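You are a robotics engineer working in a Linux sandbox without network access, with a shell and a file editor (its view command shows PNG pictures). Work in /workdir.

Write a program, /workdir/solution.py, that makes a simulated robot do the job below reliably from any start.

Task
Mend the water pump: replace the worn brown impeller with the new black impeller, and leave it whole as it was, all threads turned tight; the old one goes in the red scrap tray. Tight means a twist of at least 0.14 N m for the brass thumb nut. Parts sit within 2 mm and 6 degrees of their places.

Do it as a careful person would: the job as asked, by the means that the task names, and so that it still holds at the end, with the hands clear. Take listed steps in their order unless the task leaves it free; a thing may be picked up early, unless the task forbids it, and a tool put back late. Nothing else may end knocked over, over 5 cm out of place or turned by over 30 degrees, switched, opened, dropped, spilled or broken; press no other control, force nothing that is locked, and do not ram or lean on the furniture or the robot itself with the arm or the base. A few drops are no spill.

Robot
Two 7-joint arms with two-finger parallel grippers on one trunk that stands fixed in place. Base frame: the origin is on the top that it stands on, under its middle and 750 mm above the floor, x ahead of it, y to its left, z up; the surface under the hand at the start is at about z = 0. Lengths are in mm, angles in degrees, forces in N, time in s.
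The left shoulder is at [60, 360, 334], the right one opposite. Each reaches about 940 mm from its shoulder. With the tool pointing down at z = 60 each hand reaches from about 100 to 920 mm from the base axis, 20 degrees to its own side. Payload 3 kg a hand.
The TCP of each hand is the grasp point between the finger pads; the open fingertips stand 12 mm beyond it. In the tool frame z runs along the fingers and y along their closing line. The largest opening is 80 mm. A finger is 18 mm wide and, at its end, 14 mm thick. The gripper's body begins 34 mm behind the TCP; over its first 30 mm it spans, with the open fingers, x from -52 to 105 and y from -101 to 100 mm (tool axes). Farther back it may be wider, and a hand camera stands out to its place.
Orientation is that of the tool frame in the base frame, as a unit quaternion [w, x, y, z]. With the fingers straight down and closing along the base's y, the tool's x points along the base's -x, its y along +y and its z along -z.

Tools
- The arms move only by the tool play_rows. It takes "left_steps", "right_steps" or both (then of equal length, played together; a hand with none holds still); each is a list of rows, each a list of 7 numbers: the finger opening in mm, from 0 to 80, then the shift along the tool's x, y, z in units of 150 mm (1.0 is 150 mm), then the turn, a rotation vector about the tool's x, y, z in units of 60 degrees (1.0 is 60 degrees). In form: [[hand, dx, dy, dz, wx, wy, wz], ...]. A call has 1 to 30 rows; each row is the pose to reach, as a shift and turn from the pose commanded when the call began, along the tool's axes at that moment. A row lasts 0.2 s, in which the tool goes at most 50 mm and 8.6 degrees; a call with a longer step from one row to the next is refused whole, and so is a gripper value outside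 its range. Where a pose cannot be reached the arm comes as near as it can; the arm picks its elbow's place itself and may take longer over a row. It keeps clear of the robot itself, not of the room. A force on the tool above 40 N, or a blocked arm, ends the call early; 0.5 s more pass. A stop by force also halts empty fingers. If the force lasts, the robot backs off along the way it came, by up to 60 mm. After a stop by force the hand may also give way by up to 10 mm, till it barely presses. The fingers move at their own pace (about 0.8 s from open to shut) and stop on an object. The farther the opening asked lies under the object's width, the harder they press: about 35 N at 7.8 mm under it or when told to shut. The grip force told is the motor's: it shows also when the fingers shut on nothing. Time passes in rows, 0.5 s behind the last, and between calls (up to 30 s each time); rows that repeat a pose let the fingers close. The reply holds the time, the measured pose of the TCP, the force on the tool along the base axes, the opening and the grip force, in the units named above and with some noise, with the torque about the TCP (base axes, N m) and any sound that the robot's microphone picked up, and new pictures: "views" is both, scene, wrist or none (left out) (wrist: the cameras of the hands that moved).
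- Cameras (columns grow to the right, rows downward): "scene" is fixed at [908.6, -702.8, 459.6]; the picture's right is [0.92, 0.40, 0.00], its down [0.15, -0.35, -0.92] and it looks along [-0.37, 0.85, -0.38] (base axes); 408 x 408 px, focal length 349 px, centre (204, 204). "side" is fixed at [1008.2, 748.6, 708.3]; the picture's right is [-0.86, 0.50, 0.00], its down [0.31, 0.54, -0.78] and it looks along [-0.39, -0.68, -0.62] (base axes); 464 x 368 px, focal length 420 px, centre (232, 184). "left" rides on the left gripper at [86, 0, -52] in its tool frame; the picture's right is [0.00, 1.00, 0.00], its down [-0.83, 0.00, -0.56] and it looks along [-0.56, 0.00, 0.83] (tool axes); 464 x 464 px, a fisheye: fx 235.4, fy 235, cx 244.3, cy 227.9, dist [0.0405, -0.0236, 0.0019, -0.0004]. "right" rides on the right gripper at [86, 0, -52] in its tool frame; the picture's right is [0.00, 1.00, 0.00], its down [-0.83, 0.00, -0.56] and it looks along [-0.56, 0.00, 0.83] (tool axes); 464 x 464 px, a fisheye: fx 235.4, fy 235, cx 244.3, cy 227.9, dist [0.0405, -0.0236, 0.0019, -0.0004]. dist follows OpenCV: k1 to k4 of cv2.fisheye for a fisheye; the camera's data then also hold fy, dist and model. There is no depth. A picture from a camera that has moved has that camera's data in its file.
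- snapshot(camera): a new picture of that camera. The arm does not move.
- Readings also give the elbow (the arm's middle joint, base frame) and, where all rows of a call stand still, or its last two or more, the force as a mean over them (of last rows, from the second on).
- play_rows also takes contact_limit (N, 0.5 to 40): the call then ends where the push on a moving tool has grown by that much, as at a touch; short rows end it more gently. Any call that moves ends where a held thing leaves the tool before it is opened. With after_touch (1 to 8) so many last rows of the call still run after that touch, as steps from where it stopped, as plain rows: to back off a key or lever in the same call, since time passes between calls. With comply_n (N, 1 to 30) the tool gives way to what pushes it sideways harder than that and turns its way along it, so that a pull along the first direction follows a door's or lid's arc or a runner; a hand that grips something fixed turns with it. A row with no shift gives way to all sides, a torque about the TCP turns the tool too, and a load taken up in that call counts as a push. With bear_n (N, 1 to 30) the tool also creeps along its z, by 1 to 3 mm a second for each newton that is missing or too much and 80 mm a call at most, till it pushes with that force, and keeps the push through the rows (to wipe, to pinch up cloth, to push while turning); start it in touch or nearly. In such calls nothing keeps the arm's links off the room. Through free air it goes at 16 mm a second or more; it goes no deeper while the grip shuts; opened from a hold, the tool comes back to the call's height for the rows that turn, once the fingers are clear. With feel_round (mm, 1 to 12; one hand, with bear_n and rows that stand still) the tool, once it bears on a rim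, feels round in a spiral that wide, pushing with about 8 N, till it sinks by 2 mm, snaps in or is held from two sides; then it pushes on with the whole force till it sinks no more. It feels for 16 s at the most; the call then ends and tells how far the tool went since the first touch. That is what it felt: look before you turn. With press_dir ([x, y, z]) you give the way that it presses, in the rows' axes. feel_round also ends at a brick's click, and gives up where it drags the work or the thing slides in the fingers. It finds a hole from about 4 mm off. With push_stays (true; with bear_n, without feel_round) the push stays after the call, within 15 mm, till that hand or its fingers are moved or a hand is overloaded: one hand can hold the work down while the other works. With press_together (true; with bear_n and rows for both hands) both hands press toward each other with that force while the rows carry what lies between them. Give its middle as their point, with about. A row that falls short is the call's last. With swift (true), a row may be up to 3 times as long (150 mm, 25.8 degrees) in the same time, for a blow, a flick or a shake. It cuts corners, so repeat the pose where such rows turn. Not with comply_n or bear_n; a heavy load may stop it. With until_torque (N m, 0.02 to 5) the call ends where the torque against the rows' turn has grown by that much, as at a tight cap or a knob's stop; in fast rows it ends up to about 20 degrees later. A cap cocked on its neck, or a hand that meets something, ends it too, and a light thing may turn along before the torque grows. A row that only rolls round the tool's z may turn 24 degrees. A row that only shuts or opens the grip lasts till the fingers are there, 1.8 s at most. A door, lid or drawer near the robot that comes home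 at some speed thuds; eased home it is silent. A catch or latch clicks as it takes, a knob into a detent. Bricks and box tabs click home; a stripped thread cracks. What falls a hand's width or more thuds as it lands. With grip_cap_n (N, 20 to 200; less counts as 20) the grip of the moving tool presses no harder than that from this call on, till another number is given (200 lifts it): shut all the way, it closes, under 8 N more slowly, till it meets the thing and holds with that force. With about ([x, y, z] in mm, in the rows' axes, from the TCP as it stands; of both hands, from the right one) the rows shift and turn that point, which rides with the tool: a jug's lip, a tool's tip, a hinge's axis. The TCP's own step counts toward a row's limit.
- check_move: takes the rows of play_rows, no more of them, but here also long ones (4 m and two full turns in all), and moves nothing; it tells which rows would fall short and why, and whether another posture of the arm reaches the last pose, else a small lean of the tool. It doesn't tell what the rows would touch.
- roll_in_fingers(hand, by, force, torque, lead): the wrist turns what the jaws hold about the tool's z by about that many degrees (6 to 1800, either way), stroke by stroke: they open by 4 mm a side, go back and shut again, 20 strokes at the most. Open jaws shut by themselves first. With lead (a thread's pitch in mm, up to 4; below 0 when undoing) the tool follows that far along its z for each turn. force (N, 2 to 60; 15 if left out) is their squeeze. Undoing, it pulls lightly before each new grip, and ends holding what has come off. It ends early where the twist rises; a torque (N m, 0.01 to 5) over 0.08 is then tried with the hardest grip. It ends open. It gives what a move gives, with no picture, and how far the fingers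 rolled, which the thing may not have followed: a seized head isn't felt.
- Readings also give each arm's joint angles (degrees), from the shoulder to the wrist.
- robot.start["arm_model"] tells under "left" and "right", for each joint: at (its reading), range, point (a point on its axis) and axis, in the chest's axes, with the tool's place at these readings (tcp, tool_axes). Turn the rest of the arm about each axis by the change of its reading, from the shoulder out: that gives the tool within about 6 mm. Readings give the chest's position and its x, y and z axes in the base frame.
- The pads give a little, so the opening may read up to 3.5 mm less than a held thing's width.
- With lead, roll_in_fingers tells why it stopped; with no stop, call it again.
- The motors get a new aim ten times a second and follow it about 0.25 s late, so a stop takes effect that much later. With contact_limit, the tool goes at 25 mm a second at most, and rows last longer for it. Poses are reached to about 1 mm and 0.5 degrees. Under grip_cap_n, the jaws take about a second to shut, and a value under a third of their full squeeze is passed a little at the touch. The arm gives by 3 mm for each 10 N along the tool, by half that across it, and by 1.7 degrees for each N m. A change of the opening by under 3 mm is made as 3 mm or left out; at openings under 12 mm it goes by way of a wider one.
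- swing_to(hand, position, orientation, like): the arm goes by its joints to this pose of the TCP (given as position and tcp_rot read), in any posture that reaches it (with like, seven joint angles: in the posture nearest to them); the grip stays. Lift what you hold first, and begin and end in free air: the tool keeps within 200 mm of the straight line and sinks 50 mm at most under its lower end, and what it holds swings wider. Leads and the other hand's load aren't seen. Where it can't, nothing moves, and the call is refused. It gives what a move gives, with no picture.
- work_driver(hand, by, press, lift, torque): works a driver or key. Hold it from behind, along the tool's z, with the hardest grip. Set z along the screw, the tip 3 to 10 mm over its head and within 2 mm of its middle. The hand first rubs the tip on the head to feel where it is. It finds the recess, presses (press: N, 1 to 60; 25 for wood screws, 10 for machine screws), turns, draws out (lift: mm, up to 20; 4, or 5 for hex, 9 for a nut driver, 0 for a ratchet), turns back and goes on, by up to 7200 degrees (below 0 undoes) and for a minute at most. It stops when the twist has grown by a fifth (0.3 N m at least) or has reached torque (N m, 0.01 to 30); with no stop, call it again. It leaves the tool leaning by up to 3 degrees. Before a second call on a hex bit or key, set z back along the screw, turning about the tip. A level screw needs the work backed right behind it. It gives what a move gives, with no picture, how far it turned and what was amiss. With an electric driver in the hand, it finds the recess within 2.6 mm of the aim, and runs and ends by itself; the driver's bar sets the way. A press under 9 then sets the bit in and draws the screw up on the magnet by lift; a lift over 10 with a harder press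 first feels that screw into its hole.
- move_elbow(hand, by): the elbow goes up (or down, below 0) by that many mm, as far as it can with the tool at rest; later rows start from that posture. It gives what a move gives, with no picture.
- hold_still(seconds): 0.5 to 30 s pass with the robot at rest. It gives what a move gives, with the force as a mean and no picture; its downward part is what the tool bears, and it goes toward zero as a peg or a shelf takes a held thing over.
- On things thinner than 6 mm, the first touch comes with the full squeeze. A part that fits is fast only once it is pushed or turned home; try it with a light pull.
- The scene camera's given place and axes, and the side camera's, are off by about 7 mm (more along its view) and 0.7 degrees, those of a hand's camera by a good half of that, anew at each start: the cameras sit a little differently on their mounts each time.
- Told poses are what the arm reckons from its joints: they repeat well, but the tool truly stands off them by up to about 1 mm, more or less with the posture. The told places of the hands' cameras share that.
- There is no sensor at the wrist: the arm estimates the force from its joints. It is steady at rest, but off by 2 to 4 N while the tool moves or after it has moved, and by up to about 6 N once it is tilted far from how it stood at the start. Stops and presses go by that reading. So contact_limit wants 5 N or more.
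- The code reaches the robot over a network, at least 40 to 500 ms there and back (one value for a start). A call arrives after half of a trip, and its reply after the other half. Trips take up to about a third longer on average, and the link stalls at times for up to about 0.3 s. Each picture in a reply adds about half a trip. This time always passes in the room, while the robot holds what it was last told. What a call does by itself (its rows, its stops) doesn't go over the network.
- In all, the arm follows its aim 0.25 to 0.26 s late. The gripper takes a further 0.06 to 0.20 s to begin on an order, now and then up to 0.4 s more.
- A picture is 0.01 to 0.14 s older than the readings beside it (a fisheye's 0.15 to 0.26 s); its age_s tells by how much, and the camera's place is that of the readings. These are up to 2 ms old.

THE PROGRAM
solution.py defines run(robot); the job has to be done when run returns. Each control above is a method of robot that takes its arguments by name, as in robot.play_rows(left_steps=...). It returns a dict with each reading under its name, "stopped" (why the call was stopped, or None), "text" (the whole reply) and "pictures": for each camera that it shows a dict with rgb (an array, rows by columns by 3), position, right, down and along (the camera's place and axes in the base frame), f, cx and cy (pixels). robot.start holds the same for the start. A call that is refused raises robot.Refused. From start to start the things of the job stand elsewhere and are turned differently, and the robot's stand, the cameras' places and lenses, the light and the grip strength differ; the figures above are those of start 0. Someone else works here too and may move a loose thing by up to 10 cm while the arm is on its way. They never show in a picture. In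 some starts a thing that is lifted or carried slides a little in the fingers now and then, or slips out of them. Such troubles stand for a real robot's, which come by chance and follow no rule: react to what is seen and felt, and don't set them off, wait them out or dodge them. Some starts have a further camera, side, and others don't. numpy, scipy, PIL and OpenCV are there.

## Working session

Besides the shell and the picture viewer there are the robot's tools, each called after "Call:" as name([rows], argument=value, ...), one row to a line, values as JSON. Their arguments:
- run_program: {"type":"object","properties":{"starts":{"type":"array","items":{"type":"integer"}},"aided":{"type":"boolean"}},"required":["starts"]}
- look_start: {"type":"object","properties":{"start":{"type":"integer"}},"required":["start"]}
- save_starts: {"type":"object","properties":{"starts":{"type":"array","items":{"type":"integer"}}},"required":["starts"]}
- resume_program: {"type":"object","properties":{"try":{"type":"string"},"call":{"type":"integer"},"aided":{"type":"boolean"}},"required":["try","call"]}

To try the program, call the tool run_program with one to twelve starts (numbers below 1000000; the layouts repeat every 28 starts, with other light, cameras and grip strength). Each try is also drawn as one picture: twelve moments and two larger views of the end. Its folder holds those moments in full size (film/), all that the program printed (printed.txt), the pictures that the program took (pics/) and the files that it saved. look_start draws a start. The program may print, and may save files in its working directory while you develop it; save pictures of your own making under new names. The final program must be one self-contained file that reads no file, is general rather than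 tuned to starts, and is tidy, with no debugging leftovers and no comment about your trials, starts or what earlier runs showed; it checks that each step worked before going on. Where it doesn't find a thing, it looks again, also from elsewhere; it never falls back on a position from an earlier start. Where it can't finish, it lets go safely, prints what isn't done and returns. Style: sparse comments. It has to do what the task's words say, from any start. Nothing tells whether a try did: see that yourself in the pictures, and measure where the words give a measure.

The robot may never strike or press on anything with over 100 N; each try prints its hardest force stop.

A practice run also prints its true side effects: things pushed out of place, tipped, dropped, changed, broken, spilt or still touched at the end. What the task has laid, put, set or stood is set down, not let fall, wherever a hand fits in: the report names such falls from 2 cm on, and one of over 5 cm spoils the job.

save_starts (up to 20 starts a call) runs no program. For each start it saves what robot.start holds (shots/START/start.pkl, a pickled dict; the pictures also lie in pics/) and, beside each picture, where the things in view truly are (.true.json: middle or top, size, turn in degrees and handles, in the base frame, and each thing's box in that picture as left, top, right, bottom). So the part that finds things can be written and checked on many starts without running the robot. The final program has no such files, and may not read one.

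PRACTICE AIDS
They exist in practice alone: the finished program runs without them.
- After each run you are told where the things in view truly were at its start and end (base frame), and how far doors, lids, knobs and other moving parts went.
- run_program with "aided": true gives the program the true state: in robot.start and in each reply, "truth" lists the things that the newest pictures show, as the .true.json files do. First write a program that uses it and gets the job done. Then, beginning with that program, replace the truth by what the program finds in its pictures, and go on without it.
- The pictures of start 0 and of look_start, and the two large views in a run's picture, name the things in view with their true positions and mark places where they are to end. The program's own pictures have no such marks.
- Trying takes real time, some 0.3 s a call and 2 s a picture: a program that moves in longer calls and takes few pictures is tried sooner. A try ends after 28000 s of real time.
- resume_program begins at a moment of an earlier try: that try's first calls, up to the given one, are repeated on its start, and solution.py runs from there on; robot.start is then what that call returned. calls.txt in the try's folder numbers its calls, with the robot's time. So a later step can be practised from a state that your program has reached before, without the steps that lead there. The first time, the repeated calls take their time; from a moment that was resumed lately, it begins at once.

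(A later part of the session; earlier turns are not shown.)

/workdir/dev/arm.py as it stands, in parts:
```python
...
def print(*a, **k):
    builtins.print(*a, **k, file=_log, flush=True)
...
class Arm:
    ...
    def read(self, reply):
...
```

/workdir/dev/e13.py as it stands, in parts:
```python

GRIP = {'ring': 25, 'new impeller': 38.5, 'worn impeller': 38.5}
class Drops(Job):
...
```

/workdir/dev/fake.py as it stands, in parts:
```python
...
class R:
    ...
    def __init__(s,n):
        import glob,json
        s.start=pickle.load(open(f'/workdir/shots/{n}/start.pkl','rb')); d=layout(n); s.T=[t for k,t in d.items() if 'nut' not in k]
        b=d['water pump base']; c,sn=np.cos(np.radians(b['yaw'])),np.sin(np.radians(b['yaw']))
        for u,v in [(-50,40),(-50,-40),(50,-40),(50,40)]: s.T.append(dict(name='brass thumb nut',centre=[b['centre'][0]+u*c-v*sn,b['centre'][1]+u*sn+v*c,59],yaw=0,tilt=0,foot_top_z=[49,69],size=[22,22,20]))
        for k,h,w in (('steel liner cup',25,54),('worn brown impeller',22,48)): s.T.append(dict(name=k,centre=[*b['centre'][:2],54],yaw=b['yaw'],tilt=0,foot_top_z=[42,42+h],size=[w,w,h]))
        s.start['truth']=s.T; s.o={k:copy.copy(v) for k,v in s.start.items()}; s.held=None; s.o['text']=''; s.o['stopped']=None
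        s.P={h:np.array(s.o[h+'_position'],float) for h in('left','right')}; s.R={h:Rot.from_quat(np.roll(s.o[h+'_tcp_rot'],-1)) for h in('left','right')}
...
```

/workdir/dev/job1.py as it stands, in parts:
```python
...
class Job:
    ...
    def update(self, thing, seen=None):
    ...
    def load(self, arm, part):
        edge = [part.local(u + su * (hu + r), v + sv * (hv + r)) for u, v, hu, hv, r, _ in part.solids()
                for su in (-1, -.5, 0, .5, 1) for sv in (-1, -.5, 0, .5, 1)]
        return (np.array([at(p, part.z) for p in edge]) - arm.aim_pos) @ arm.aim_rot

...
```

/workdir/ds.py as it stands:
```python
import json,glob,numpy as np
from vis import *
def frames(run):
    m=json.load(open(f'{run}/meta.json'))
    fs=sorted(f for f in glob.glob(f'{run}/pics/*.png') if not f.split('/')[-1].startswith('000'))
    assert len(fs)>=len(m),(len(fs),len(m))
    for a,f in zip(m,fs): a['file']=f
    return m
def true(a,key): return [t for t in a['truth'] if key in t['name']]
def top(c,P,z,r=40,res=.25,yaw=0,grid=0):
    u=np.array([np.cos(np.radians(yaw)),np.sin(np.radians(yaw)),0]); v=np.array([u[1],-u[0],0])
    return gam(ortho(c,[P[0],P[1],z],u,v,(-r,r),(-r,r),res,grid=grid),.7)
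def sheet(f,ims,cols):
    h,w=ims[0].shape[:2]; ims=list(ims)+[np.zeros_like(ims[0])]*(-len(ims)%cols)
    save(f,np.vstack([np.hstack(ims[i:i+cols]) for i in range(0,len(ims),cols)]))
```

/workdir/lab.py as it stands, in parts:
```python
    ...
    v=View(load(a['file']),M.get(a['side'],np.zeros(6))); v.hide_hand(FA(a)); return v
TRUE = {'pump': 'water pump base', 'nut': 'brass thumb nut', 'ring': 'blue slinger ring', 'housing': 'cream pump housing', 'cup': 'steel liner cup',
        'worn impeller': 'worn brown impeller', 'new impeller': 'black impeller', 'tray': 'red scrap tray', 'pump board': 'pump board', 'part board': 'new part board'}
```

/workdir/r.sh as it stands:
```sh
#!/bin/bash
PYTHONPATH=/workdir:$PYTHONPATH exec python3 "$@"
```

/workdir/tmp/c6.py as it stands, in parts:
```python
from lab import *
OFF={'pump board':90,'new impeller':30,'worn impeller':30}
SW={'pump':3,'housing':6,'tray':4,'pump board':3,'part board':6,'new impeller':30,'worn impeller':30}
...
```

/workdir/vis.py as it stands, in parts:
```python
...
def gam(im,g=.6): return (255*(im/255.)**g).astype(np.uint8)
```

View /workdir/tmp/a.png

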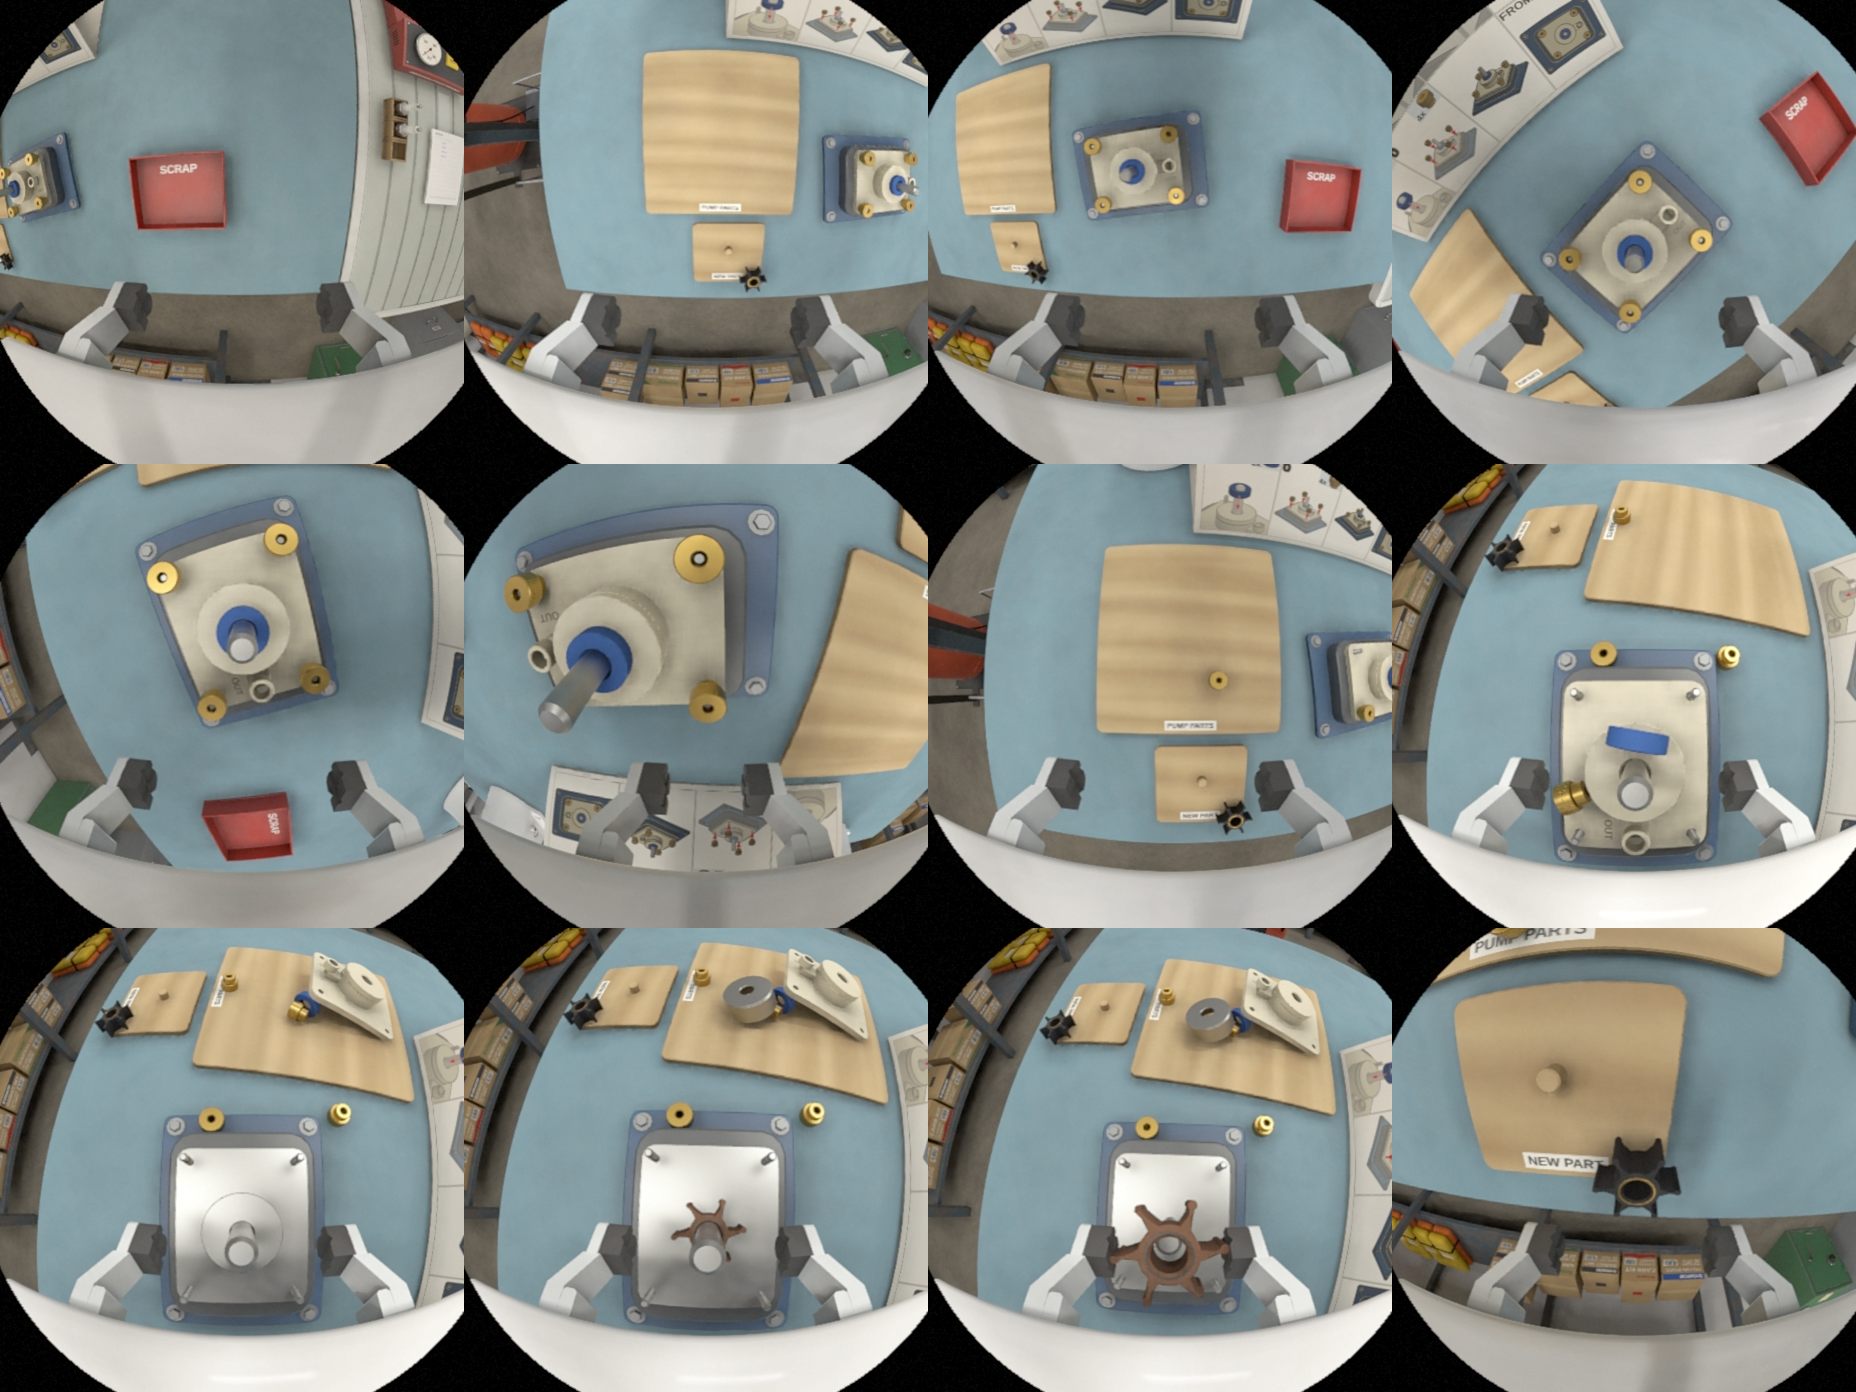

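```bash
cd /workdir; mkdir -p src; cat > src/a_base.py <<'E'
"""Replaces the impeller of a water pump, guided by the hand cameras."""
import time
from collections import namedtuple

import cv2
import numpy as np
from scipy.ndimage import maximum_filter1d
from scipy.optimize import least_squares
from scipy.spatial.transform import Rotation as Rot

UP = np.array([0.0, 0.0, 1.0])
RANDOM = np.random.default_rng(0)


class Stuck(Exception):
    """The job can't go on."""


class Slipped(Exception):
    """The part has left the fingers."""


def wrap(angle, about=0.0, period=360.0):
    return (angle - about + period / 2) % period - period / 2 + about


def unit(angle):
    return np.array([np.cos(np.radians(angle)), np.sin(np.radians(angle))])


def bearing(v):
    return float(np.degrees(np.arctan2(v[1], v[0])))


def distance(a, b):
    return float(np.hypot(a[0] - b[0], a[1] - b[1]))


def at(xy, z):
    return np.array([xy[0], xy[1], z], float)


def rotation(vector):
    return Rot.from_rotvec(vector, degrees=True).as_matrix()


def box(xs, ys, zs):
    return np.array([(x, y, z) for x in xs for y in ys for z in zs], float)
E
cat > src/b_world.py <<'E'


# ---------------------------------------------------------------- things and free room

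BOARD_TOP, TRAY_FLOOR, SEAT, FLANGE_TOP, STUD_TOP, DOME_TOP, SHAFT_TOP = 9.0, 4.0, 42.0, 49.0, 64.0, 76.0, 125.0
STUDS = [(-50, 40), (-50, -40), (50, -40), (50, 40)]
BOLTS = [(u, v) for u in (-88, 88) for v in (-62, 62)]

# the TCP's height over the underside, the openings to approach and to hold with, the height of its seat on the pump
Kind = namedtuple('Kind', 'radius height hold opening grip seat')
KINDS = {'nut': Kind(11, 20, 20, 34, 0, FLANGE_TOP), 'ring': Kind(16, 10, 16.5, 46, 25, DOME_TOP),
         'housing': Kind(30, 34, 31, 78, 0, SEAT), 'cup': Kind(27, 25, 17, 70, 0, SEAT),
         'worn impeller': Kind(24, 22, 17, 64, 37, SEAT), 'new impeller': Kind(24, 22, 17, 64, 37, SEAT)}

# upright blocks (u, v, half length, half width, rounding, bottom, top) that make up each thing
SOLIDS = {name: [(0, 0, 0, 0, kind.radius, 0, kind.height)] for name, kind in KINDS.items()}
SOLIDS.update({
    'housing': [(0, 0, 50, 40, 11, 0, 7), (0, 0, 0, 0, 30, 7, 34), (43, 0, 0, 0, 9, 7, 34)],
    'pump': [(0, 0, 100, 75, 0, 0, 12), (0, 0, 64, 46, 11, 12, SEAT), (0, 0, 0, 0, 7, SEAT, SHAFT_TOP)] +
            [(*c, 0, 0, 3, SEAT, STUD_TOP) for c in STUDS] + [(*c, 0, 0, 7, 12, 19) for c in BOLTS],
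    'board': [(0, 0, 130, 120, 0, 0, BOARD_TOP)],
    'small board': [(0, 0, 60, 55, 0, 0, BOARD_TOP), (0, 0, 0, 0, 6, BOARD_TOP, 21)],
    'tray': [(0, 0, 75, 60, 0, 0, TRAY_FLOOR)] + [(s * 73, 0, 2, 60, 0, 0, 30) for s in (-1, 1)] +
            [(0, s * 58, 75, 2, 0, 0, 30) for s in (-1, 1)]})


class Thing:
    """A loose part is placed by its middle, any other thing by the middle of its base."""

    def __init__(self, name, xy=(0, 0), z=0.0, yaw=0.0):
        self.name, self.kind = name, KINDS.get(name)
        self.half = self.kind.height / 2 if self.kind else 0.0
        self.hull = np.array([(*(np.array([u, v]) + np.sign(unit(a).round(3)) * [hu, hv] + r * unit(a)), z - self.half)
                              for u, v, hu, hv, r, *ends in SOLIDS[name] for z in ends for a in range(0, 360, 15)])
        self.stand(xy, z, yaw)

    def stand(self, xy, z, yaw):
        self.centre, self.turn = at(xy, z + self.half), rotation(UP * yaw)

    xy = property(lambda self: self.centre[:2])
    z = property(lambda self: self.points()[:, 2].min())
    yaw = property(lambda self: bearing(self.turn[:, 0]))
    lean = property(lambda self: float(np.degrees(np.arccos(np.clip(self.turn[2, 2], -1, 1)))))

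    def points(self):
        return self.centre + self.hull @ self.turn.T

    def local(self, u, v):
        return self.xy + self.turn[:2, :2] @ [u, v]

    def height(self, xy, margin):
        if self.lean > 10:
            points = self.points()
            near = np.linalg.norm(xy - self.xy, axis=-1) <= np.linalg.norm(points[:, :2] - self.xy, axis=1).max() + margin
            return near * points[:, 2].max()
        u, v = np.moveaxis((xy - self.xy) @ self.turn[:2, :2], -1, 0)
        top = np.zeros(xy.shape[:-1])
        for cu, cv, hu, hv, radius, _, z in SOLIDS[self.name]:
            away = np.hypot(np.maximum(abs(u - cu) - hu, 0), np.maximum(abs(v - cv) - hv, 0))
            top = np.where(away <= radius + margin, np.maximum(top, self.centre[2] - self.half + z), top)
        return top


def skyline(things, xy, margin):
    """Height of whatever stands within margin of these places; the leaflet leans before the trunk."""
    top = np.where(abs(xy[..., 1]) < 310, np.clip((305 + margin - xy[..., 0]) * 1.4, 0, 270), 0.0)
    for thing in things:
        top = np.maximum(top, thing.height(xy, margin))
    return top
E
cat > src/c_see.py <<'E'


# ---------------------------------------------------------------- seeing

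def outline(radius, half=(0, 0), centre=(0, 0), count=24):
    """Places and outward normals along a circle or a rounded rectangle."""
    if any(half):
        spread = np.linspace(-1, 1, count // 4)
        rows = [(s * (half[0] + radius), t * half[1], s, 0) for s in (-1, 1) for t in spread] + \
               [(t * half[0], s * (half[1] + radius), 0, s) for s in (-1, 1) for t in spread]
    else:
        rows = [(*(radius * unit(a)), *unit(a)) for a in np.arange(count) * 360 / count]
    return [(np.add(row[:2], centre), at(row[2:], 0)) for row in rows]


def hole(radius, centre=(0, 0), count=8):
    return [(xy, -normal) for xy, normal in outline(radius, centre=centre, count=count)]


def vanes(bend):
    rows = []
    for angle in range(0, 360, 60):
        rows += [(12.3 * unit(angle + 30), at(unit(angle + 30), 0)), (23.2 * unit(angle + bend), at(unit(angle + bend), 0))]
        rows += [(r * unit(angle + bend * r / 23) + 1.9 * unit(angle + side), at(unit(angle + side), 0))
                 for r in (16.5, 20.5) for side in (-90, 90)]
    return rows


# An edge is (point, normal of its face, way out of that face, normal of a second face): it shows while its own
# face is turned to the camera and the second one is not.

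def face(line, z, side=1):
    return [(at(xy, z), side * UP, normal, 0 * UP) for xy, normal in line]


def brim(line, z, side=-1):
    return [(at(xy, z), normal, side * UP, side * UP) for xy, normal in line]


def flanks(radius, heights, centre=(0, 0)):
    return [(at(centre + radius * unit(a), z), at(unit(a - s * 10), 0), at(unit(a + s * 90), 0), at(unit(a + s * 10), 0))
            for a in range(0, 360, 20) for s in (-1, 1) for z in heights]


def prism(line, low, high):
    return face(line, high) + face(line, low, -1) + brim(line, high, 1) + brim(line, low)


def impeller(bend, bore):
    tips = vanes(bend)[1::6]
    return face(vanes(bend) + hole(bore, count=12), 22) + face(vanes(-bend) + hole(bore, count=12), 0, -1) + \
        brim(tips, 0) + brim(tips, 22, 1) + flanks(21.5, (4, 11, 18))


WASHERS = [edge for c in BOLTS for edge in face(outline(9, centre=c, count=8), 13)]
FLANGE = outline(11, (50, 40), count=32)
EDGES = {name: np.array(edges).transpose(1, 0, 2) for name, edges in {
    'washer': face(outline(9), 13),
    'open pump': face(FLANGE, SEAT) + WASHERS + face(outline(6, count=8), SHAFT_TOP),
    'pump': face(FLANGE, FLANGE_TOP) + WASHERS + face(outline(6, count=8), SHAFT_TOP),
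    'nut': prism(outline(11, count=16), 8, 20) + flanks(11, (11, 17)) + face(hole(3.3), 20) +
           face(hole(3.3) + outline(7.5, count=12), 0, -1) + brim(outline(7.5, count=12), 0),
    'ring': prism(outline(16), 0, 10) + flanks(16, (2.5, 7.5)) + face(hole(7.8), 10) + face(hole(7.8), 0, -1),
    'cup': prism(outline(26.6), 0, 25) + flanks(26.6, (4, 12.5, 21)) + face(hole(8, count=12), 25) + face(hole(8, count=12), 24, -1),
    'housing': prism(FLANGE, 0, 7) + face(outline(29.6, count=16) + hole(7.8) + hole(6, (43, 0)), 34) +
               face([row for c in STUDS for row in hole(3.2, c, 4)], 7) + face(hole(27, count=16), 0, -1),
    'worn impeller': impeller(8, 7.8),
    'new impeller': impeller(0, 10),
    'board': face(outline(6, (124, 114), count=40), BOARD_TOP),
    'small board': face(outline(6, (54, 49), count=32), BOARD_TOP),
    'tray': face(outline(3, (72, 57), count=32), 30),
}.items()}

# ranges of warmth (red over blue), greenness and lightness, as logarithms
TONES = np.array([[1, 0, -1], [-.5, 1, -.5], [1 / 3, 1 / 3, 1 / 3]], np.float32).T
STEEL, WOOD = [(-.15, .25), (-.04, .06), (3.9, 6)], [(.2, .6), (0, .1), (4.4, 6)]
COLOURS = {'washer': STEEL, 'open pump': STEEL, 'pump': [(-.15, .4), (-.04, .09), (3.9, 6)], 'cup': STEEL,
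           'nut': [(.55, 1.3), (.11, .35), (3.9, 6)], 'ring': [(-1.5, -.55), (-.3, .02), (3, 6)],
           'housing': [(.05, .35), (-.02, .09), (4.3, 6)], 'worn impeller': [(.25, .75), (-.12, .02), (3.5, 4.6)],
           'new impeller': [(-.15, .25), (-.06, .06), (2, 4.1)], 'board': WOOD, 'small board': WOOD,
           'tray': [(.5, 1.5), (-.8, -.2), (3, 6)]}
Fit = namedtuple('Fit', 'score centre turn')


def tones(picture):
    return cv2.GaussianBlur(np.log(picture['rgb'].astype(np.float32) + 15), (0, 0), 1.0)


class View:
    """A hand camera's picture, with the camera's colour cast and the error of its mount taken out."""

    def __init__(self, picture, arm):
        self.picture, self.tone = picture, tones(picture) - arm.cast
        self.place(arm.mount)
        rows, columns = np.indices(self.tone.shape[:2])
        self.tone[np.hypot(columns - picture['cx'], rows - picture['cy']) > 235] = np.nan
        half = arm.width / 2
        hand = [box((-20, 23), (y, y + 20), (-34, -75)) for y in range(-100, 100, 20)]
        for s in (-1, 1):
            hand += [box((-9, 9), (s * half, s * (half + 14)), (12, -8)),
                     np.vstack([box((-10, 10), (s * (half + 4), s * (half + 16)), (-4,)),
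                                box((-12, 12), (s * (half + 16), s * (half + 40)), (-34,))])]
        for piece in hand:
            self.hide(arm.pos + piece @ arm.rot.T)

    def place(self, mount):
        axes = np.array([self.picture[k] for k in ('right', 'down', 'along')], float).T
        self.origin, self.axes = self.picture['position'] + axes @ mount[:3], axes @ rotation(mount[3:])

    def project(self, points):
        x, y, z = np.moveaxis((points - self.origin) @ self.axes, -1, 0)
        off, p = np.hypot(x, y) + 1e-6, self.picture
        angle = np.arctan2(off, z)
        scale = angle * np.polyval(np.r_[p['dist'][3::-1], 1], np.minimum(angle * angle, 2)) / off
        return np.stack([p['cx'] - .5 + p['f'] * scale * x, p['cy'] - .5 + p['fy'] * scale * y], -1)

    def hide(self, points):
        cv2.fillConvexPoly(self.tone, cv2.convexHull(self.project(points).round().astype(np.int32)), (np.nan,) * 3)

    def sample(self, points):
        pixels = np.resize(self.project(points).astype(np.float32), (len(points) // 500 + 1, 500, 2))
        return cv2.remap(self.tone, pixels, None, cv2.INTER_LINEAR, borderValue=(np.nan,) * 3).reshape(-1, 3)[:len(points)]

    def evidence(self, name, centres, turns, slack):
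        """For each pose: how much of the shape's edges the picture shows, how much is in sight, and how much there is."""
        point, normal, out, second = EDGES[name]
        point = point - UP * (KINDS[name].height / 2 if name in KINDS else 0)
        eye = np.einsum('pi,pij->pj', self.origin - centres, turns)
        pose, edge = np.nonzero((eye @ normal.T > np.sum(point * normal, 1)) & (eye @ second.T <= np.sum(point * second, 1)))
        ray = eye[pose] - point[edge]
        reach = np.linalg.norm(ray, axis=1)
        across = np.cross(np.cross(normal, out)[edge], ray)
        length = np.linalg.norm(across, axis=1) + 1e-6
        across *= (np.maximum(slack, 1.3 * reach / self.picture['f']) / length)[:, None]
        middle, across = np.einsum('pij,kpj->kpi', turns[pose], [point[edge], across])
        inner, outer = (self.sample(centres[pose] + middle + s * across) for s in (-1, 1))
        low, high = np.transpose(COLOURS[name])
        colour = inner @ TONES
        unlike = np.sum(((colour - np.clip(colour, low, high)) / [.2, .07, .4]) ** 2, 1)
        shown = np.tanh(np.linalg.norm(inner - outer, axis=1) / 0.4) / (1 + unlike)
        weight = length / reach
        return np.array([np.bincount(pose, w * weight, len(centres)) for w in (np.nan_to_num(shown), ~np.isnan(shown), 1)])


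def scores(views, name, centres, turns, slack=0.0):
    shown, seen, whole = np.hstack([sum(view.evidence(name, centres[i:i + 2000], turns[i:i + 2000], slack) for view in views)
                                    for i in range(0, len(centres), 2000)])
    return shown / np.maximum(seen, 0.6 * whole + 1e-6)


def refine(views, name, centres, turns, shift, rise, tip, spin):
    """Breeds the best of these poses, scattering them less and less in place, height, lean and yaw."""
    size = np.hypot(*EDGES[name][0, :, :2].T).max()
    keep = int(np.clip(len(centres) // 200, 20, 120))
    for shrink in 0.8 ** np.arange(np.log(0.08 / shift) / np.log(0.8)):
        score = scores(views, name, centres, turns, min(shift * shrink, size / 4))
        best = np.argsort(-score)[:keep]
        fit = Fit(score[best[0]], centres[best[0]], turns[best[0]])
        parents = np.tile(best, 16 if tip else 8)
        noise = RANDOM.normal(0, shrink, (len(parents), 6)) * [shift, shift, rise, tip, tip, spin]
        noise[:keep] = 0
        centres, turns = centres[parents] + noise[:, :3], rotation(noise[:, 3:]) @ turns[parents]
        keep = max(20, keep * 3 // 4)
    return fit


def match(views, name, centre, turn, reach, swing=0.0, rise=0.0, tip=0.0):
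    """The best fit within reach of this centre, turned by up to swing."""
    size = np.hypot(*EDGES[name][0, :, :2].T).max()
    step = min(max(1.5, reach / 8), size / 4, 6)
    spin = min(swing, np.degrees(step / size))
    count = int(200 + 4 * (reach / step) ** 2 * (swing / spin if swing else 1))
    noise = RANDOM.uniform(-1, 1, (count, 6)) * [reach, reach, rise, tip, tip, swing]
    return refine(views, name, centre + noise[:, :3], rotation(noise[:, 3:]) @ turn, step, rise / 2, tip / 2, spin)


def calibrate(arm, views, pump):
    """Finds the error of the camera's mount from the nuts, the ring and the washers of the closed pump."""
    marks = [('nut', c, FLANGE_TOP + 10, 10) for c in STUDS] + [('ring', (0, 0), DOME_TOP + 5, 5)] + \
            [('washer', c, 0, 13) for c in BOLTS]
    found = []
    for view in views:
        whole = match([view], 'pump', pump.centre, pump.turn, 15, 5)
        for name, place, z, top in marks:
            fit = match([view], name, whole.centre + whole.turn @ at(place, z), np.eye(3), 4)
            if fit.score > 0.35:
                found.append((view, at(place, z + top), view.project(fit.centre + UP * top)))

    def misses(guess):
        turn = rotation(UP * (pump.yaw + guess[8]))
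        for view in views:
            view.place(guess[:6])
        return np.concatenate([view.project(pump.centre + at(guess[6:8], 0) + turn @ point) - pixel
                               for view, point, pixel in found] + [guess[:3] / 20, guess[3:6] / 2])

    result = least_squares(misses, np.zeros(9), loss='soft_l1', f_scale=0.3)
    if len(found) < 18 or np.median(abs(result.fun)) > 0.8:
        return False
    misses(result.x)
    arm.mount = result.x[:6]
    pump.stand(pump.xy + result.x[6:8], 0, pump.yaw + result.x[8])
    arm.debug = (len(found), np.median(abs(result.fun)))
    return True
E
cat > lab2.py <<'E'
import sys,json,glob,time,os,pickle,numpy as np,cv2
from ds import *
np.set_printoptions(suppress=True, precision=2, linewidth=200)
exec(''.join(open(f'src/{n}.py').read() for n in ('a_base','b_world','c_see')))
TRUE = {'pump': 'water pump base', 'nut': 'brass thumb nut', 'ring': 'blue slinger ring', 'housing': 'cream pump housing', 'cup': 'steel liner cup',
        'worn impeller': 'worn brown impeller', 'new impeller': 'black impeller', 'tray': 'red scrap tray', 'board': 'pump board', 'small board': 'new part board'}
class FA:
    def __init__(s,a,mount=np.zeros(6),cast=0): s.pos,s.rot,s.width,s.mount,s.cast=np.array(a['pos']),np.array(a['rot']),a['w'],mount,cast
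def cast_of(pic):
    t=np.median(tones(pic)[425:445,200:290],axis=(0,1)); return (t-t.mean()).astype(np.float32)
class Run:
    def __init__(s,run):
        s.run=run; s.m=frames(run); s.cast={h:cast_of(load(f'{run}/pics/000_{h}.png')) if os.path.exists(f'{run}/pics/000_{h}.png') else None for h in('left','right')}
        for h in s.cast:
            a=[a for a in s.m if a['side']==h]
            if a and a[0]['tag']=='survey': s.cast[h]=cast_of(load(a[0]['file']))
        f='tmp/m2_%s.pkl'%os.path.basename(run); s.M=pickle.load(open(f,'rb')) if os.path.exists(f) else {}
    def view(s,a,cal=True): return View(load(a['file']),FA(a,s.M.get(a['side'],np.zeros(6)) if cal else np.zeros(6),s.cast[a['side']]))
    def tag(s,t,side=None): return [a for a in s.m if a['tag'].startswith(t) and side in(None,a['side'])]
def truth(a,name): return [t for t in a['truth'] if t['name']==TRUE[name]]
def big(v,k=3,g=.7): return cv2.resize(gam(v.picture['rgb'],g),None,fx=k,fy=k,interpolation=cv2.INTER_CUBIC)
def draw(v,name,f,im,k,col=(0,255,0)):
    point,normal,out,second=EDGES[name]; point=point-UP*(KINDS[name].height/2 if name in KINDS else 0); eye=(v.origin-f.centre)@f.turn
    e=(eye@normal.T>np.sum(point*normal,1))&(eye@second.T<=np.sum(point*second,1))
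    for q in v.project(f.centre+point[e]@f.turn.T): cv2.circle(im,tuple(int(round(c)) for c in (q+.5)*k-.5),1,col,-1)
def crop(v,im,P,k,r):
    c=((v.project(np.array([P]))[0]+.5)*k).astype(int); im=cv2.copyMakeBorder(im,r,r,r,r,0); c=np.clip(c,0,im.shape[0]-2*r); return im[c[1]:c[1]+2*r,c[0]:c[0]+2*r]
def shot(v,name,f,k=3,r=110,text=''):
    im=big(v,k); draw(v,name,f,im,k); c=crop(v,im,f.centre,k,r).copy(); cv2.putText(c,text,(2,12),0,.42,(255,0,255),1); return c
E
cat > tmp/d1.py <<'E'
from lab2 import *
for run in sorted(glob.glob('runs/01[358]_*')):
    r=Run(run); M={}
    for side in('right','left'):
        A=r.tag('calibrate',side)
        if not A or side=='left': continue
        t=truth(A[0],'pump')[0]; pump=Thing('pump',t['centre'][:2],0,t['yaw']); arm=FA(A[0]); t0=time.time()
        ok=calibrate(arm,[r.view(a,False) for a in A],pump)
        print(run[5:],ok,arm.mount,pump.xy-t['centre'][:2],'%.1f'%wrap(pump.yaw-t['yaw']),getattr(arm,'debug',0),'%.1fs'%(time.time()-t0),r.cast[side]@TONES); M[side]=arm.mount
    pickle.dump(M,open('tmp/m2_%s.pkl'%os.path.basename(run),'wb'))
E
./r.sh tmp/d1.py
```

```text
013_start28 True [ 1.46 -1.78  2.66  0.39 -0.2   0.08] [ 0.31 -0.19] -0.6 (27, np.float64(0.14478318313645389)) 6.5s [ 0.21 -0.01  0.  ]
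013_start29 True [-1.81  2.41 -6.08 -0.3  -0.28  0.02] [0.6 0.3] -0.1 (27, np.float64(0.20811331306444458)) 6.6s [ 0.12 -0.01 -0.  ]
013_start30 True [ 0.87 -0.86 -8.1  -0.79  0.22  0.29] [ 0.12 -0.15] -0.0 (26, np.float64(0.3658818163531521)) 6.7s [0.06 0.01 0.  ]
013_start35 True [ 1.5  -1.25  5.21 -0.09 -0.4  -0.21] [-0.64  0.74] -0.4 (27, np.float64(0.16193972161195802)) 6.6s [ 0.05 -0.    0.  ]
013_start45 True [ 4.8  -6.29  6.2   0.8   0.03  0.19] [-0.14 -0.46] -0.3 (27, np.float64(0.2427432510785219)) 6.7s [ 0.07  0.04 -0.  ]
013_start49 True [-6.06  0.5   4.43 -0.22 -0.06  0.02] [-0.57  1.28] 0.1 (27, np.float64(0.1661645330654693)) 6.6s [ 0.1 -0.   0. ]
015_start31 True [ 1.69  3.57  2.61 -0.03  0.45  0.49] [ 0.16 -0.52] -0.2 (27, np.float64(0.1485684834137473)) 6.4s [0.   0.02 0.  ]
015_start32 True [-1.79 -2.15  5.03 -0.03  0.08  0.51] [ 0.77 -0.32] -0.1 (27, np.float64(0.33828645721784767)) 6.9s [0.06 0.01 0.  ]
015_start33 True [-4.66  2.88  2.44  0.42 -0.06  0.28] [-0.4  -1.32] 0.3 (27, np.float64(0.2107750183788289)) 7.3s [ 0.07  0.03 -0.  ]
015_start36 True [-0.32  0.44  7.55  0.55 -0.25  0.77] [-0.63 -0.92] -0.8 (27, np.float64(0.234107803319759)) 7.1s [0.08 0.01 0.  ]
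018_start37 True [ 0.94 -0.28  3.42 -0.3  -0.02 -0.53] [ 0.25 -0.39] 0.4 (27, np.float64(0.14714466197331433)) 6.8s [0.04 0.01 0.  ]
018_start38 True [-1.29 -1.26  4.46  0.18  0.    0.03] [-1.01  1.24] 0.5 (27, np.float64(0.17194028474403922)) 6.7s [0.11 0.01 0.  ]
018_start39 True [ 1.69 -3.68 -4.29  0.03  0.23 -0.06] [-0.53 -0.47] -0.5 (27, np.float64(0.14686249893310332)) 6.9s [ 0.08 -0.01  0.  ]
018_start40 True [-1.73 -5.07  3.14  0.26 -0.12 -0.2 ] [-0.11  0.4 ] 0.7 (27, np.float64(0.14162330616889562)) 6.8s [ 0.08  0.   -0.  ]
018_start41 True [ 3.98 -1.18 -3.94  0.18 -0.47  0.35] [ 0.01 -0.52] -0.3 (27, np.float64(0.16660208011934685)) 6.8s [-0.07  0.02 -0.  ]
018_start42 True [-2.08 -2.44  4.86 -0.21 -0.39  0.01] [-0.01 -0.16] -0.0 (27, np.float64(0.14661566180318175)) 6.5s [-0.06  0.02  0.  ]
```

```bash
cd /workdir; cat > tmp/d2.py <<'E'
from lab2 import *
from collections import defaultdict
S=defaultdict(list); bad=[]
runs=sys.argv[1:] or sorted(glob.glob('runs/015_*'))+sorted(glob.glob('runs/018_*'))
for run in runs:
    r=Run(run)
    for a in r.m:
        kind,_,name=a['tag'].partition(' ')
        if a['side']!='right' or kind not in('take','put','fitted') : continue
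        v=r.view(a); pump=truth(a,'pump')
        c=truth(a,name)
        if not c: continue
        t=min(c,key=lambda t:distance(t['centre'],a['pos']))
        if t['tilt']>3 or distance(t['centre'],a['pos'])>15: continue
        h=KINDS[name].height; z=t['foot_top_z'][0]
        yaw=t['yaw']+(30 if 'impeller' in name else 0)
        th=Thing(name,np.array(t['centre'][:2])+RANDOM.uniform(-3,3,2),z,yaw)
        t0=time.time(); f=match([v],name,th.centre,th.turn,8,30 if 'impeller' in name else 6 if name=='housing' else 0)
        key=name+(' seated' if z>35 else '')
        e=f.centre[:2]-t['centre'][:2]
        S[key].append((f.score,*e,wrap(bearing(f.turn[:,0])-yaw,0,60),time.time()-t0))
        if np.hypot(*e)>2.5 or f.score<.4: bad.append(shot(v,name,f,text='%s %d %.2f %.1f'%(run[-2:],a['n'],f.score,np.hypot(*e))))
        if z>35 and pump:
            t=pump[0]; th=Thing('pump',np.array(t['centre'][:2])+RANDOM.uniform(-3,3,2),0,t['yaw']+1)
            hs=truth(a,'housing'); nm='pump' if hs and distance(hs[0]['centre'],t['centre'])<5 else 'open pump'
            t0=time.time(); f=match([v],nm,th.centre,th.turn,8,4); e=f.centre[:2]-t['centre'][:2]
            S[nm+' @'+name].append((f.score,*e,wrap(bearing(f.turn[:,0])-t['yaw']),time.time()-t0))
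for k in sorted(S):
    s=np.array(S[k]); e=np.hypot(s[:,1],s[:,2]); print('%-28s n%3d score'%(k,len(s)),np.percentile(s[:,0],[0,10,50]),'err',np.percentile(e,[50,90,100]),'yaw %.1f sd %.1f  %.2fs'%(np.median(s[:,3]),s[:,3].std(),s[:,4].mean()))
print(len(bad)); bad and sheet('tmp/a.png',bad[:32],8)
E
time ./r.sh tmp/d2.py
```

```text
cup                          n 11 score [0.65 0.74 0.77] err [0.54 1.93 2.08] yaw 0.0 sd 0.0  0.19s
cup seated                   n 16 score [0.38 0.44 0.53] err [1.61 2.57 2.82] yaw 0.0 sd 0.0  0.19s
housing                      n 14 score [0.68 0.75 0.87] err [0.88 1.47 1.56] yaw -0.1 sd 0.4  0.45s
housing seated               n 14 score [0.72 0.74 0.78] err [0.92 1.59 1.81] yaw -0.1 sd 0.4  0.44s
new impeller                 n 19 score [0.72 0.74 0.77] err [1.23 1.93 1.97] yaw 0.3 sd 0.5  0.38s
new impeller seated          n  4 score [0.7  0.73 0.81] err [1.45 2.13 2.34] yaw 0.2 sd 0.6  0.36s
nut                          n 77 score [0.58 0.63 0.8 ] err [0.84 1.96 3.02] yaw 0.0 sd 0.0  0.21s
nut seated                   n 44 score [0.68 0.73 0.79] err [0.95 1.71 3.09] yaw 0.0 sd 0.0  0.21s
open pump @cup               n 16 score [0.63 0.81 0.85] err [1.21 2.42 2.63] yaw 0.1 sd 0.3  0.40s
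open pump @new impeller      n  4 score [0.8  0.81 0.86] err [1.2  1.72 1.93] yaw 0.0 sd 0.2  0.42s
open pump @worn impeller     n  9 score [0.63 0.76 0.83] err [1.2  1.58 2.27] yaw 0.1 sd 0.3  0.40s
pump @housing                n 14 score [0.83 0.83 0.87] err [0.77 1.67 2.05] yaw 0.1 sd 0.3  0.40s
pump @nut                    n 44 score [0.59 0.62 0.67] err [0.92 1.8  3.1 ] yaw -0.1 sd 0.3  0.41s
pump @ring                   n 10 score [0.83 0.86 0.89] err [1.32 2.12 2.24] yaw 0.1 sd 0.5  0.41s
ring                         n 25 score [0.72 0.86 0.92] err [0.86 1.77 1.88] yaw 0.0 sd 0.0  0.21s
ring seated                  n 10 score [0.66 0.68 0.77] err [0.7  1.76 2.05] yaw 0.0 sd 0.0  0.22s
worn impeller                n  5 score [0.68 0.69 0.71] err [1.16 1.64 1.78] yaw -0.4 sd 1.6  0.35s
worn impeller seated         n  9 score [0.61 0.66 0.69] err [2.02 2.32 2.5 ] yaw 0.1 sd 0.2  0.35s
8
real	2m4.230s
user	2m14.934s
sys	0m2.152s
```

View /workdir/tmp/a.png

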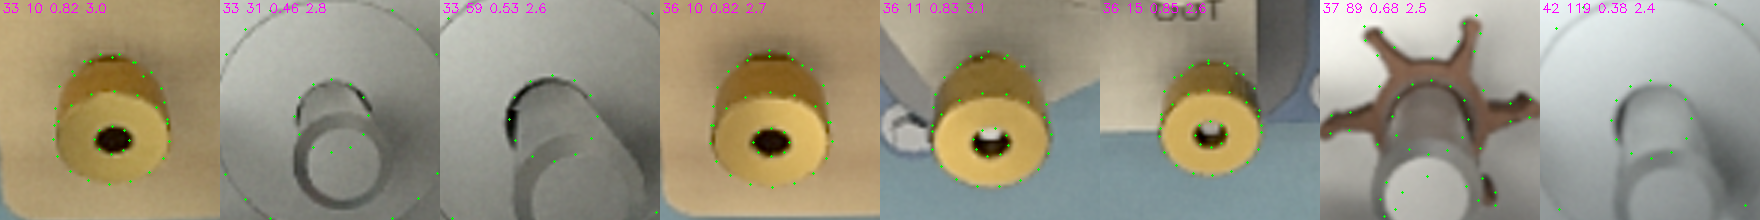

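```bash
cd /workdir; cat > tmp/d3.py <<'E'
from lab2 import *
for run in sorted(glob.glob('runs/018_*'))+sorted(glob.glob('runs/015_*')):
    r=Run(run); out=[]
    for a in r.tag('take nut')+r.tag('put nut'):
        c=truth(a,'nut'); t=min(c,key=lambda t:distance(t['centre'],a['pos']))
        if t['tilt']>3 or distance(t['centre'],a['pos'])>15: continue
        v=r.view(a); th=Thing('nut',t['centre'][:2],t['foot_top_z'][0]); f=match([v],'nut',th.centre,th.turn,5)
        e=(f.centre-th.centre)@np.array(a['rot']); out.append((th.z>35,e[0],e[1]))
    o=np.array(out); print(run[5:],[(int(k),int((o[:,0]==k).sum()),o[o[:,0]==k,1:].mean(0),o[o[:,0]==k,1:].std(0)) for k in (0,1) if (o[:,0]==k).any()])
E
time ./r.sh tmp/d3.py | sed 's/array//g'
```

```text
018_start37 [(0, 6, ([-0.2 ,  0.42]), ([0.27, 0.45])), (1, 4, ([0.18, 0.05]), ([0.45, 0.18]))]
018_start38 [(0, 10, ([1.04, 0.61]), ([0.48, 0.51])), (1, 4, ([-0.12,  0.31]), ([0.88, 0.35]))]
018_start39 [(0, 14, ([ 1.14, -0.11]), ([0.62, 0.34])), (1, 6, ([1.23, 0.17]), ([0.54, 0.42]))]
018_start40 [(0, 9, ([0.38, 0.24]), ([0.24, 0.27])), (1, 6, ([ 0.3 , -0.15]), ([0.36, 0.5 ]))]
018_start41 [(0, 5, ([ 0.99, -0.7 ]), ([0.26, 0.39])), (1, 4, ([ 1.09, -0.51]), ([0.74, 0.61]))]
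018_start42 [(0, 17, ([ 0.06, -0.09]), ([0.42, 0.32])), (1, 4, ([-0.22, -0.38]), ([0.96, 0.37]))]
015_start31 [(0, 4, ([ 0.02, -0.46]), ([0.36, 0.12])), (1, 4, ([0.07, 0.07]), ([0.59, 0.29]))]
015_start32 [(0, 4, ([ 1.55, -0.45]), ([0.34, 0.21])), (1, 4, ([ 0.59, -0.39]), ([0.75, 0.27]))]
015_start33 [(0, 4, ([ 1.76, -1.03]), ([0.53, 0.35])), (1, 4, ([ 0.67, -0.19]), ([0.86, 0.91]))]
015_start36 [(0, 4, ([ 1.34, -0.37]), ([0.78, 0.72])), (1, 4, ([-0.86,  1.74]), ([0.42, 0.94]))]
real	0m33.240s
user	0m31.845s
sys	0m1.191s
```

```bash
cd /workdir; python3 - <<'E'
s=open('src/c_see.py').read()
s=s.replace('''def calibrate(''','''def hunt(views, part, things, xy, reach):
    """The best fit of a part that may lie any way up on the things within reach of xy."""
    step = min(part.kind.radius / 4, 6)
    count = int(3000 + 40 * (reach / step) ** 2)
    places = xy + RANDOM.uniform(-reach, reach, (count, 2))
    leans = RANDOM.choice([0, 0, 0, 30, 60, 90, 90, 180], count)
    turns = Rot.from_euler('ZYZ', np.c_[RANDOM.uniform(0, 360, count), leans, RANDOM.uniform(0, 360, count)], degrees=True).as_matrix()
    depth = np.max(-turns[:, 2] @ part.hull[::3].T, axis=1)
    centres = np.c_[places, skyline(things, places, 0) + depth]
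    free = np.all([np.linalg.norm(centres - t.centre, axis=1) > 14 for t in things if t.name == part.name] + [places[:, 0] > 300], 0)
    return refine(views, part.name, centres[free], turns[free], step, step, 15, 15)


def calibrate(''')
open('src/c_see.py','w').write(s)
E
cat >> lab2.py <<'E'
def world(a,skip=None):
    T=[]
    for name,tn in TRUE.items():
        for t in a['truth']:
            if t['name']!=tn or t is skip: continue
            th=Thing(name,t['centre'][:2],t['foot_top_z'][0] if name in KINDS else 0,t['yaw']-(90 if name=='board' else 0))
            if name in KINDS: th.centre[2]=t['centre'][2]
            T.append(th)
    return T
def drops(r):
    m=r.m
    for i,a in enumerate(m[:-3]):
        if a['tag'].startswith('dropped') and m[i+1]['tag']==a['tag'] and m[i+2]['tag'].startswith('close'):
            name=a['tag'][8:]; c=m[i+2]; R=np.array(c['rot']); xy=np.array(c['pos'][:2])-15*unit(-30)
            t=min(truth(c,name),key=lambda t:distance(t['centre'],xy))
            seen={}
            for b in m[:i+4]:
                for k in set(x['name'] for x in b['truth']): 
                    if k!=TRUE['nut']: seen[k]=[x for x in b['truth'] if x['name']==k]
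            nuts=[]
            for b in m[i:i+4]: nuts+=[x for x in truth(b,'nut') if all(distance(x['centre'],y['centre'])>3 for y in nuts)]
            allt=[x for k in seen.values() for x in k]+nuts
            W=world({'truth':[x for x in allt if not(x['name']==t['name'] and distance(x['centre'],t['centre'])<4)]})
            yield name,t,W,m[i:i+2],m[i+2:i+4],np.array(a['pos'][:2])-[50,-40]
E
cat > tmp/d4.py <<'E'
from lab2 import *
bad=[]; n=0
for run in sys.argv[1:]:
    r=Run('runs/018_start'+run)
    for name,t,W,far,near,xy in drops(r):
        part=Thing(name); V=[r.view(a) for a in far]; C=[r.view(a) for a in near]; t0=time.time()
        f=hunt(V,part,W,xy,150); t1=time.time(); g=hunt(C,part,W,f.centre[:2],12); t2=time.time()
        lean=lambda f:np.degrees(np.arccos(np.clip(f.turn[2,2],-1,1)))
        sym=lambda l:min(l,180-l) if name=='ring' or 'imp' in name else l
        e=g.centre-t['centre']; ok=np.linalg.norm(e)<3.5 and abs(sym(lean(g))-sym(t['tilt']))<10; n+=1
        print('  ' if ok else 'X ',run,far[0]['n'],name[:5],'tilt',t['tilt'],'z',t['centre'][2],'| far %.2f e%.0f l%.0f %.0fs'%(f.score,np.linalg.norm(f.centre-t['centre']),lean(f),t1-t0),'| near %.2f e%.1f l%.0f %.0fs'%(g.score,np.linalg.norm(e),lean(g),t2-t1),flush=True)
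        if not ok: bad+=[shot(C[0],name,g,2,text='%s %d'%(run,far[0]['n'])),shot(C[1],name,g,2)]
bad and sheet('tmp/bad%s.png'%sys.argv[1],bad[:32],8)
E
(OMP_NUM_THREADS=1 ./r.sh tmp/d4.py 37 38 39 > tmp/o1.txt 2>&1 &  OMP_NUM_THREADS=1 timeout 560 ./r.sh tmp/d4.py 40 41 42 > tmp/o2.txt 2>&1; wait); cat tmp/o1.txt tmp/o2.txt
```

```text
Still running in the background as job /tmp/bash_jobs.1000/6bba50877352 (pid 4695).
```

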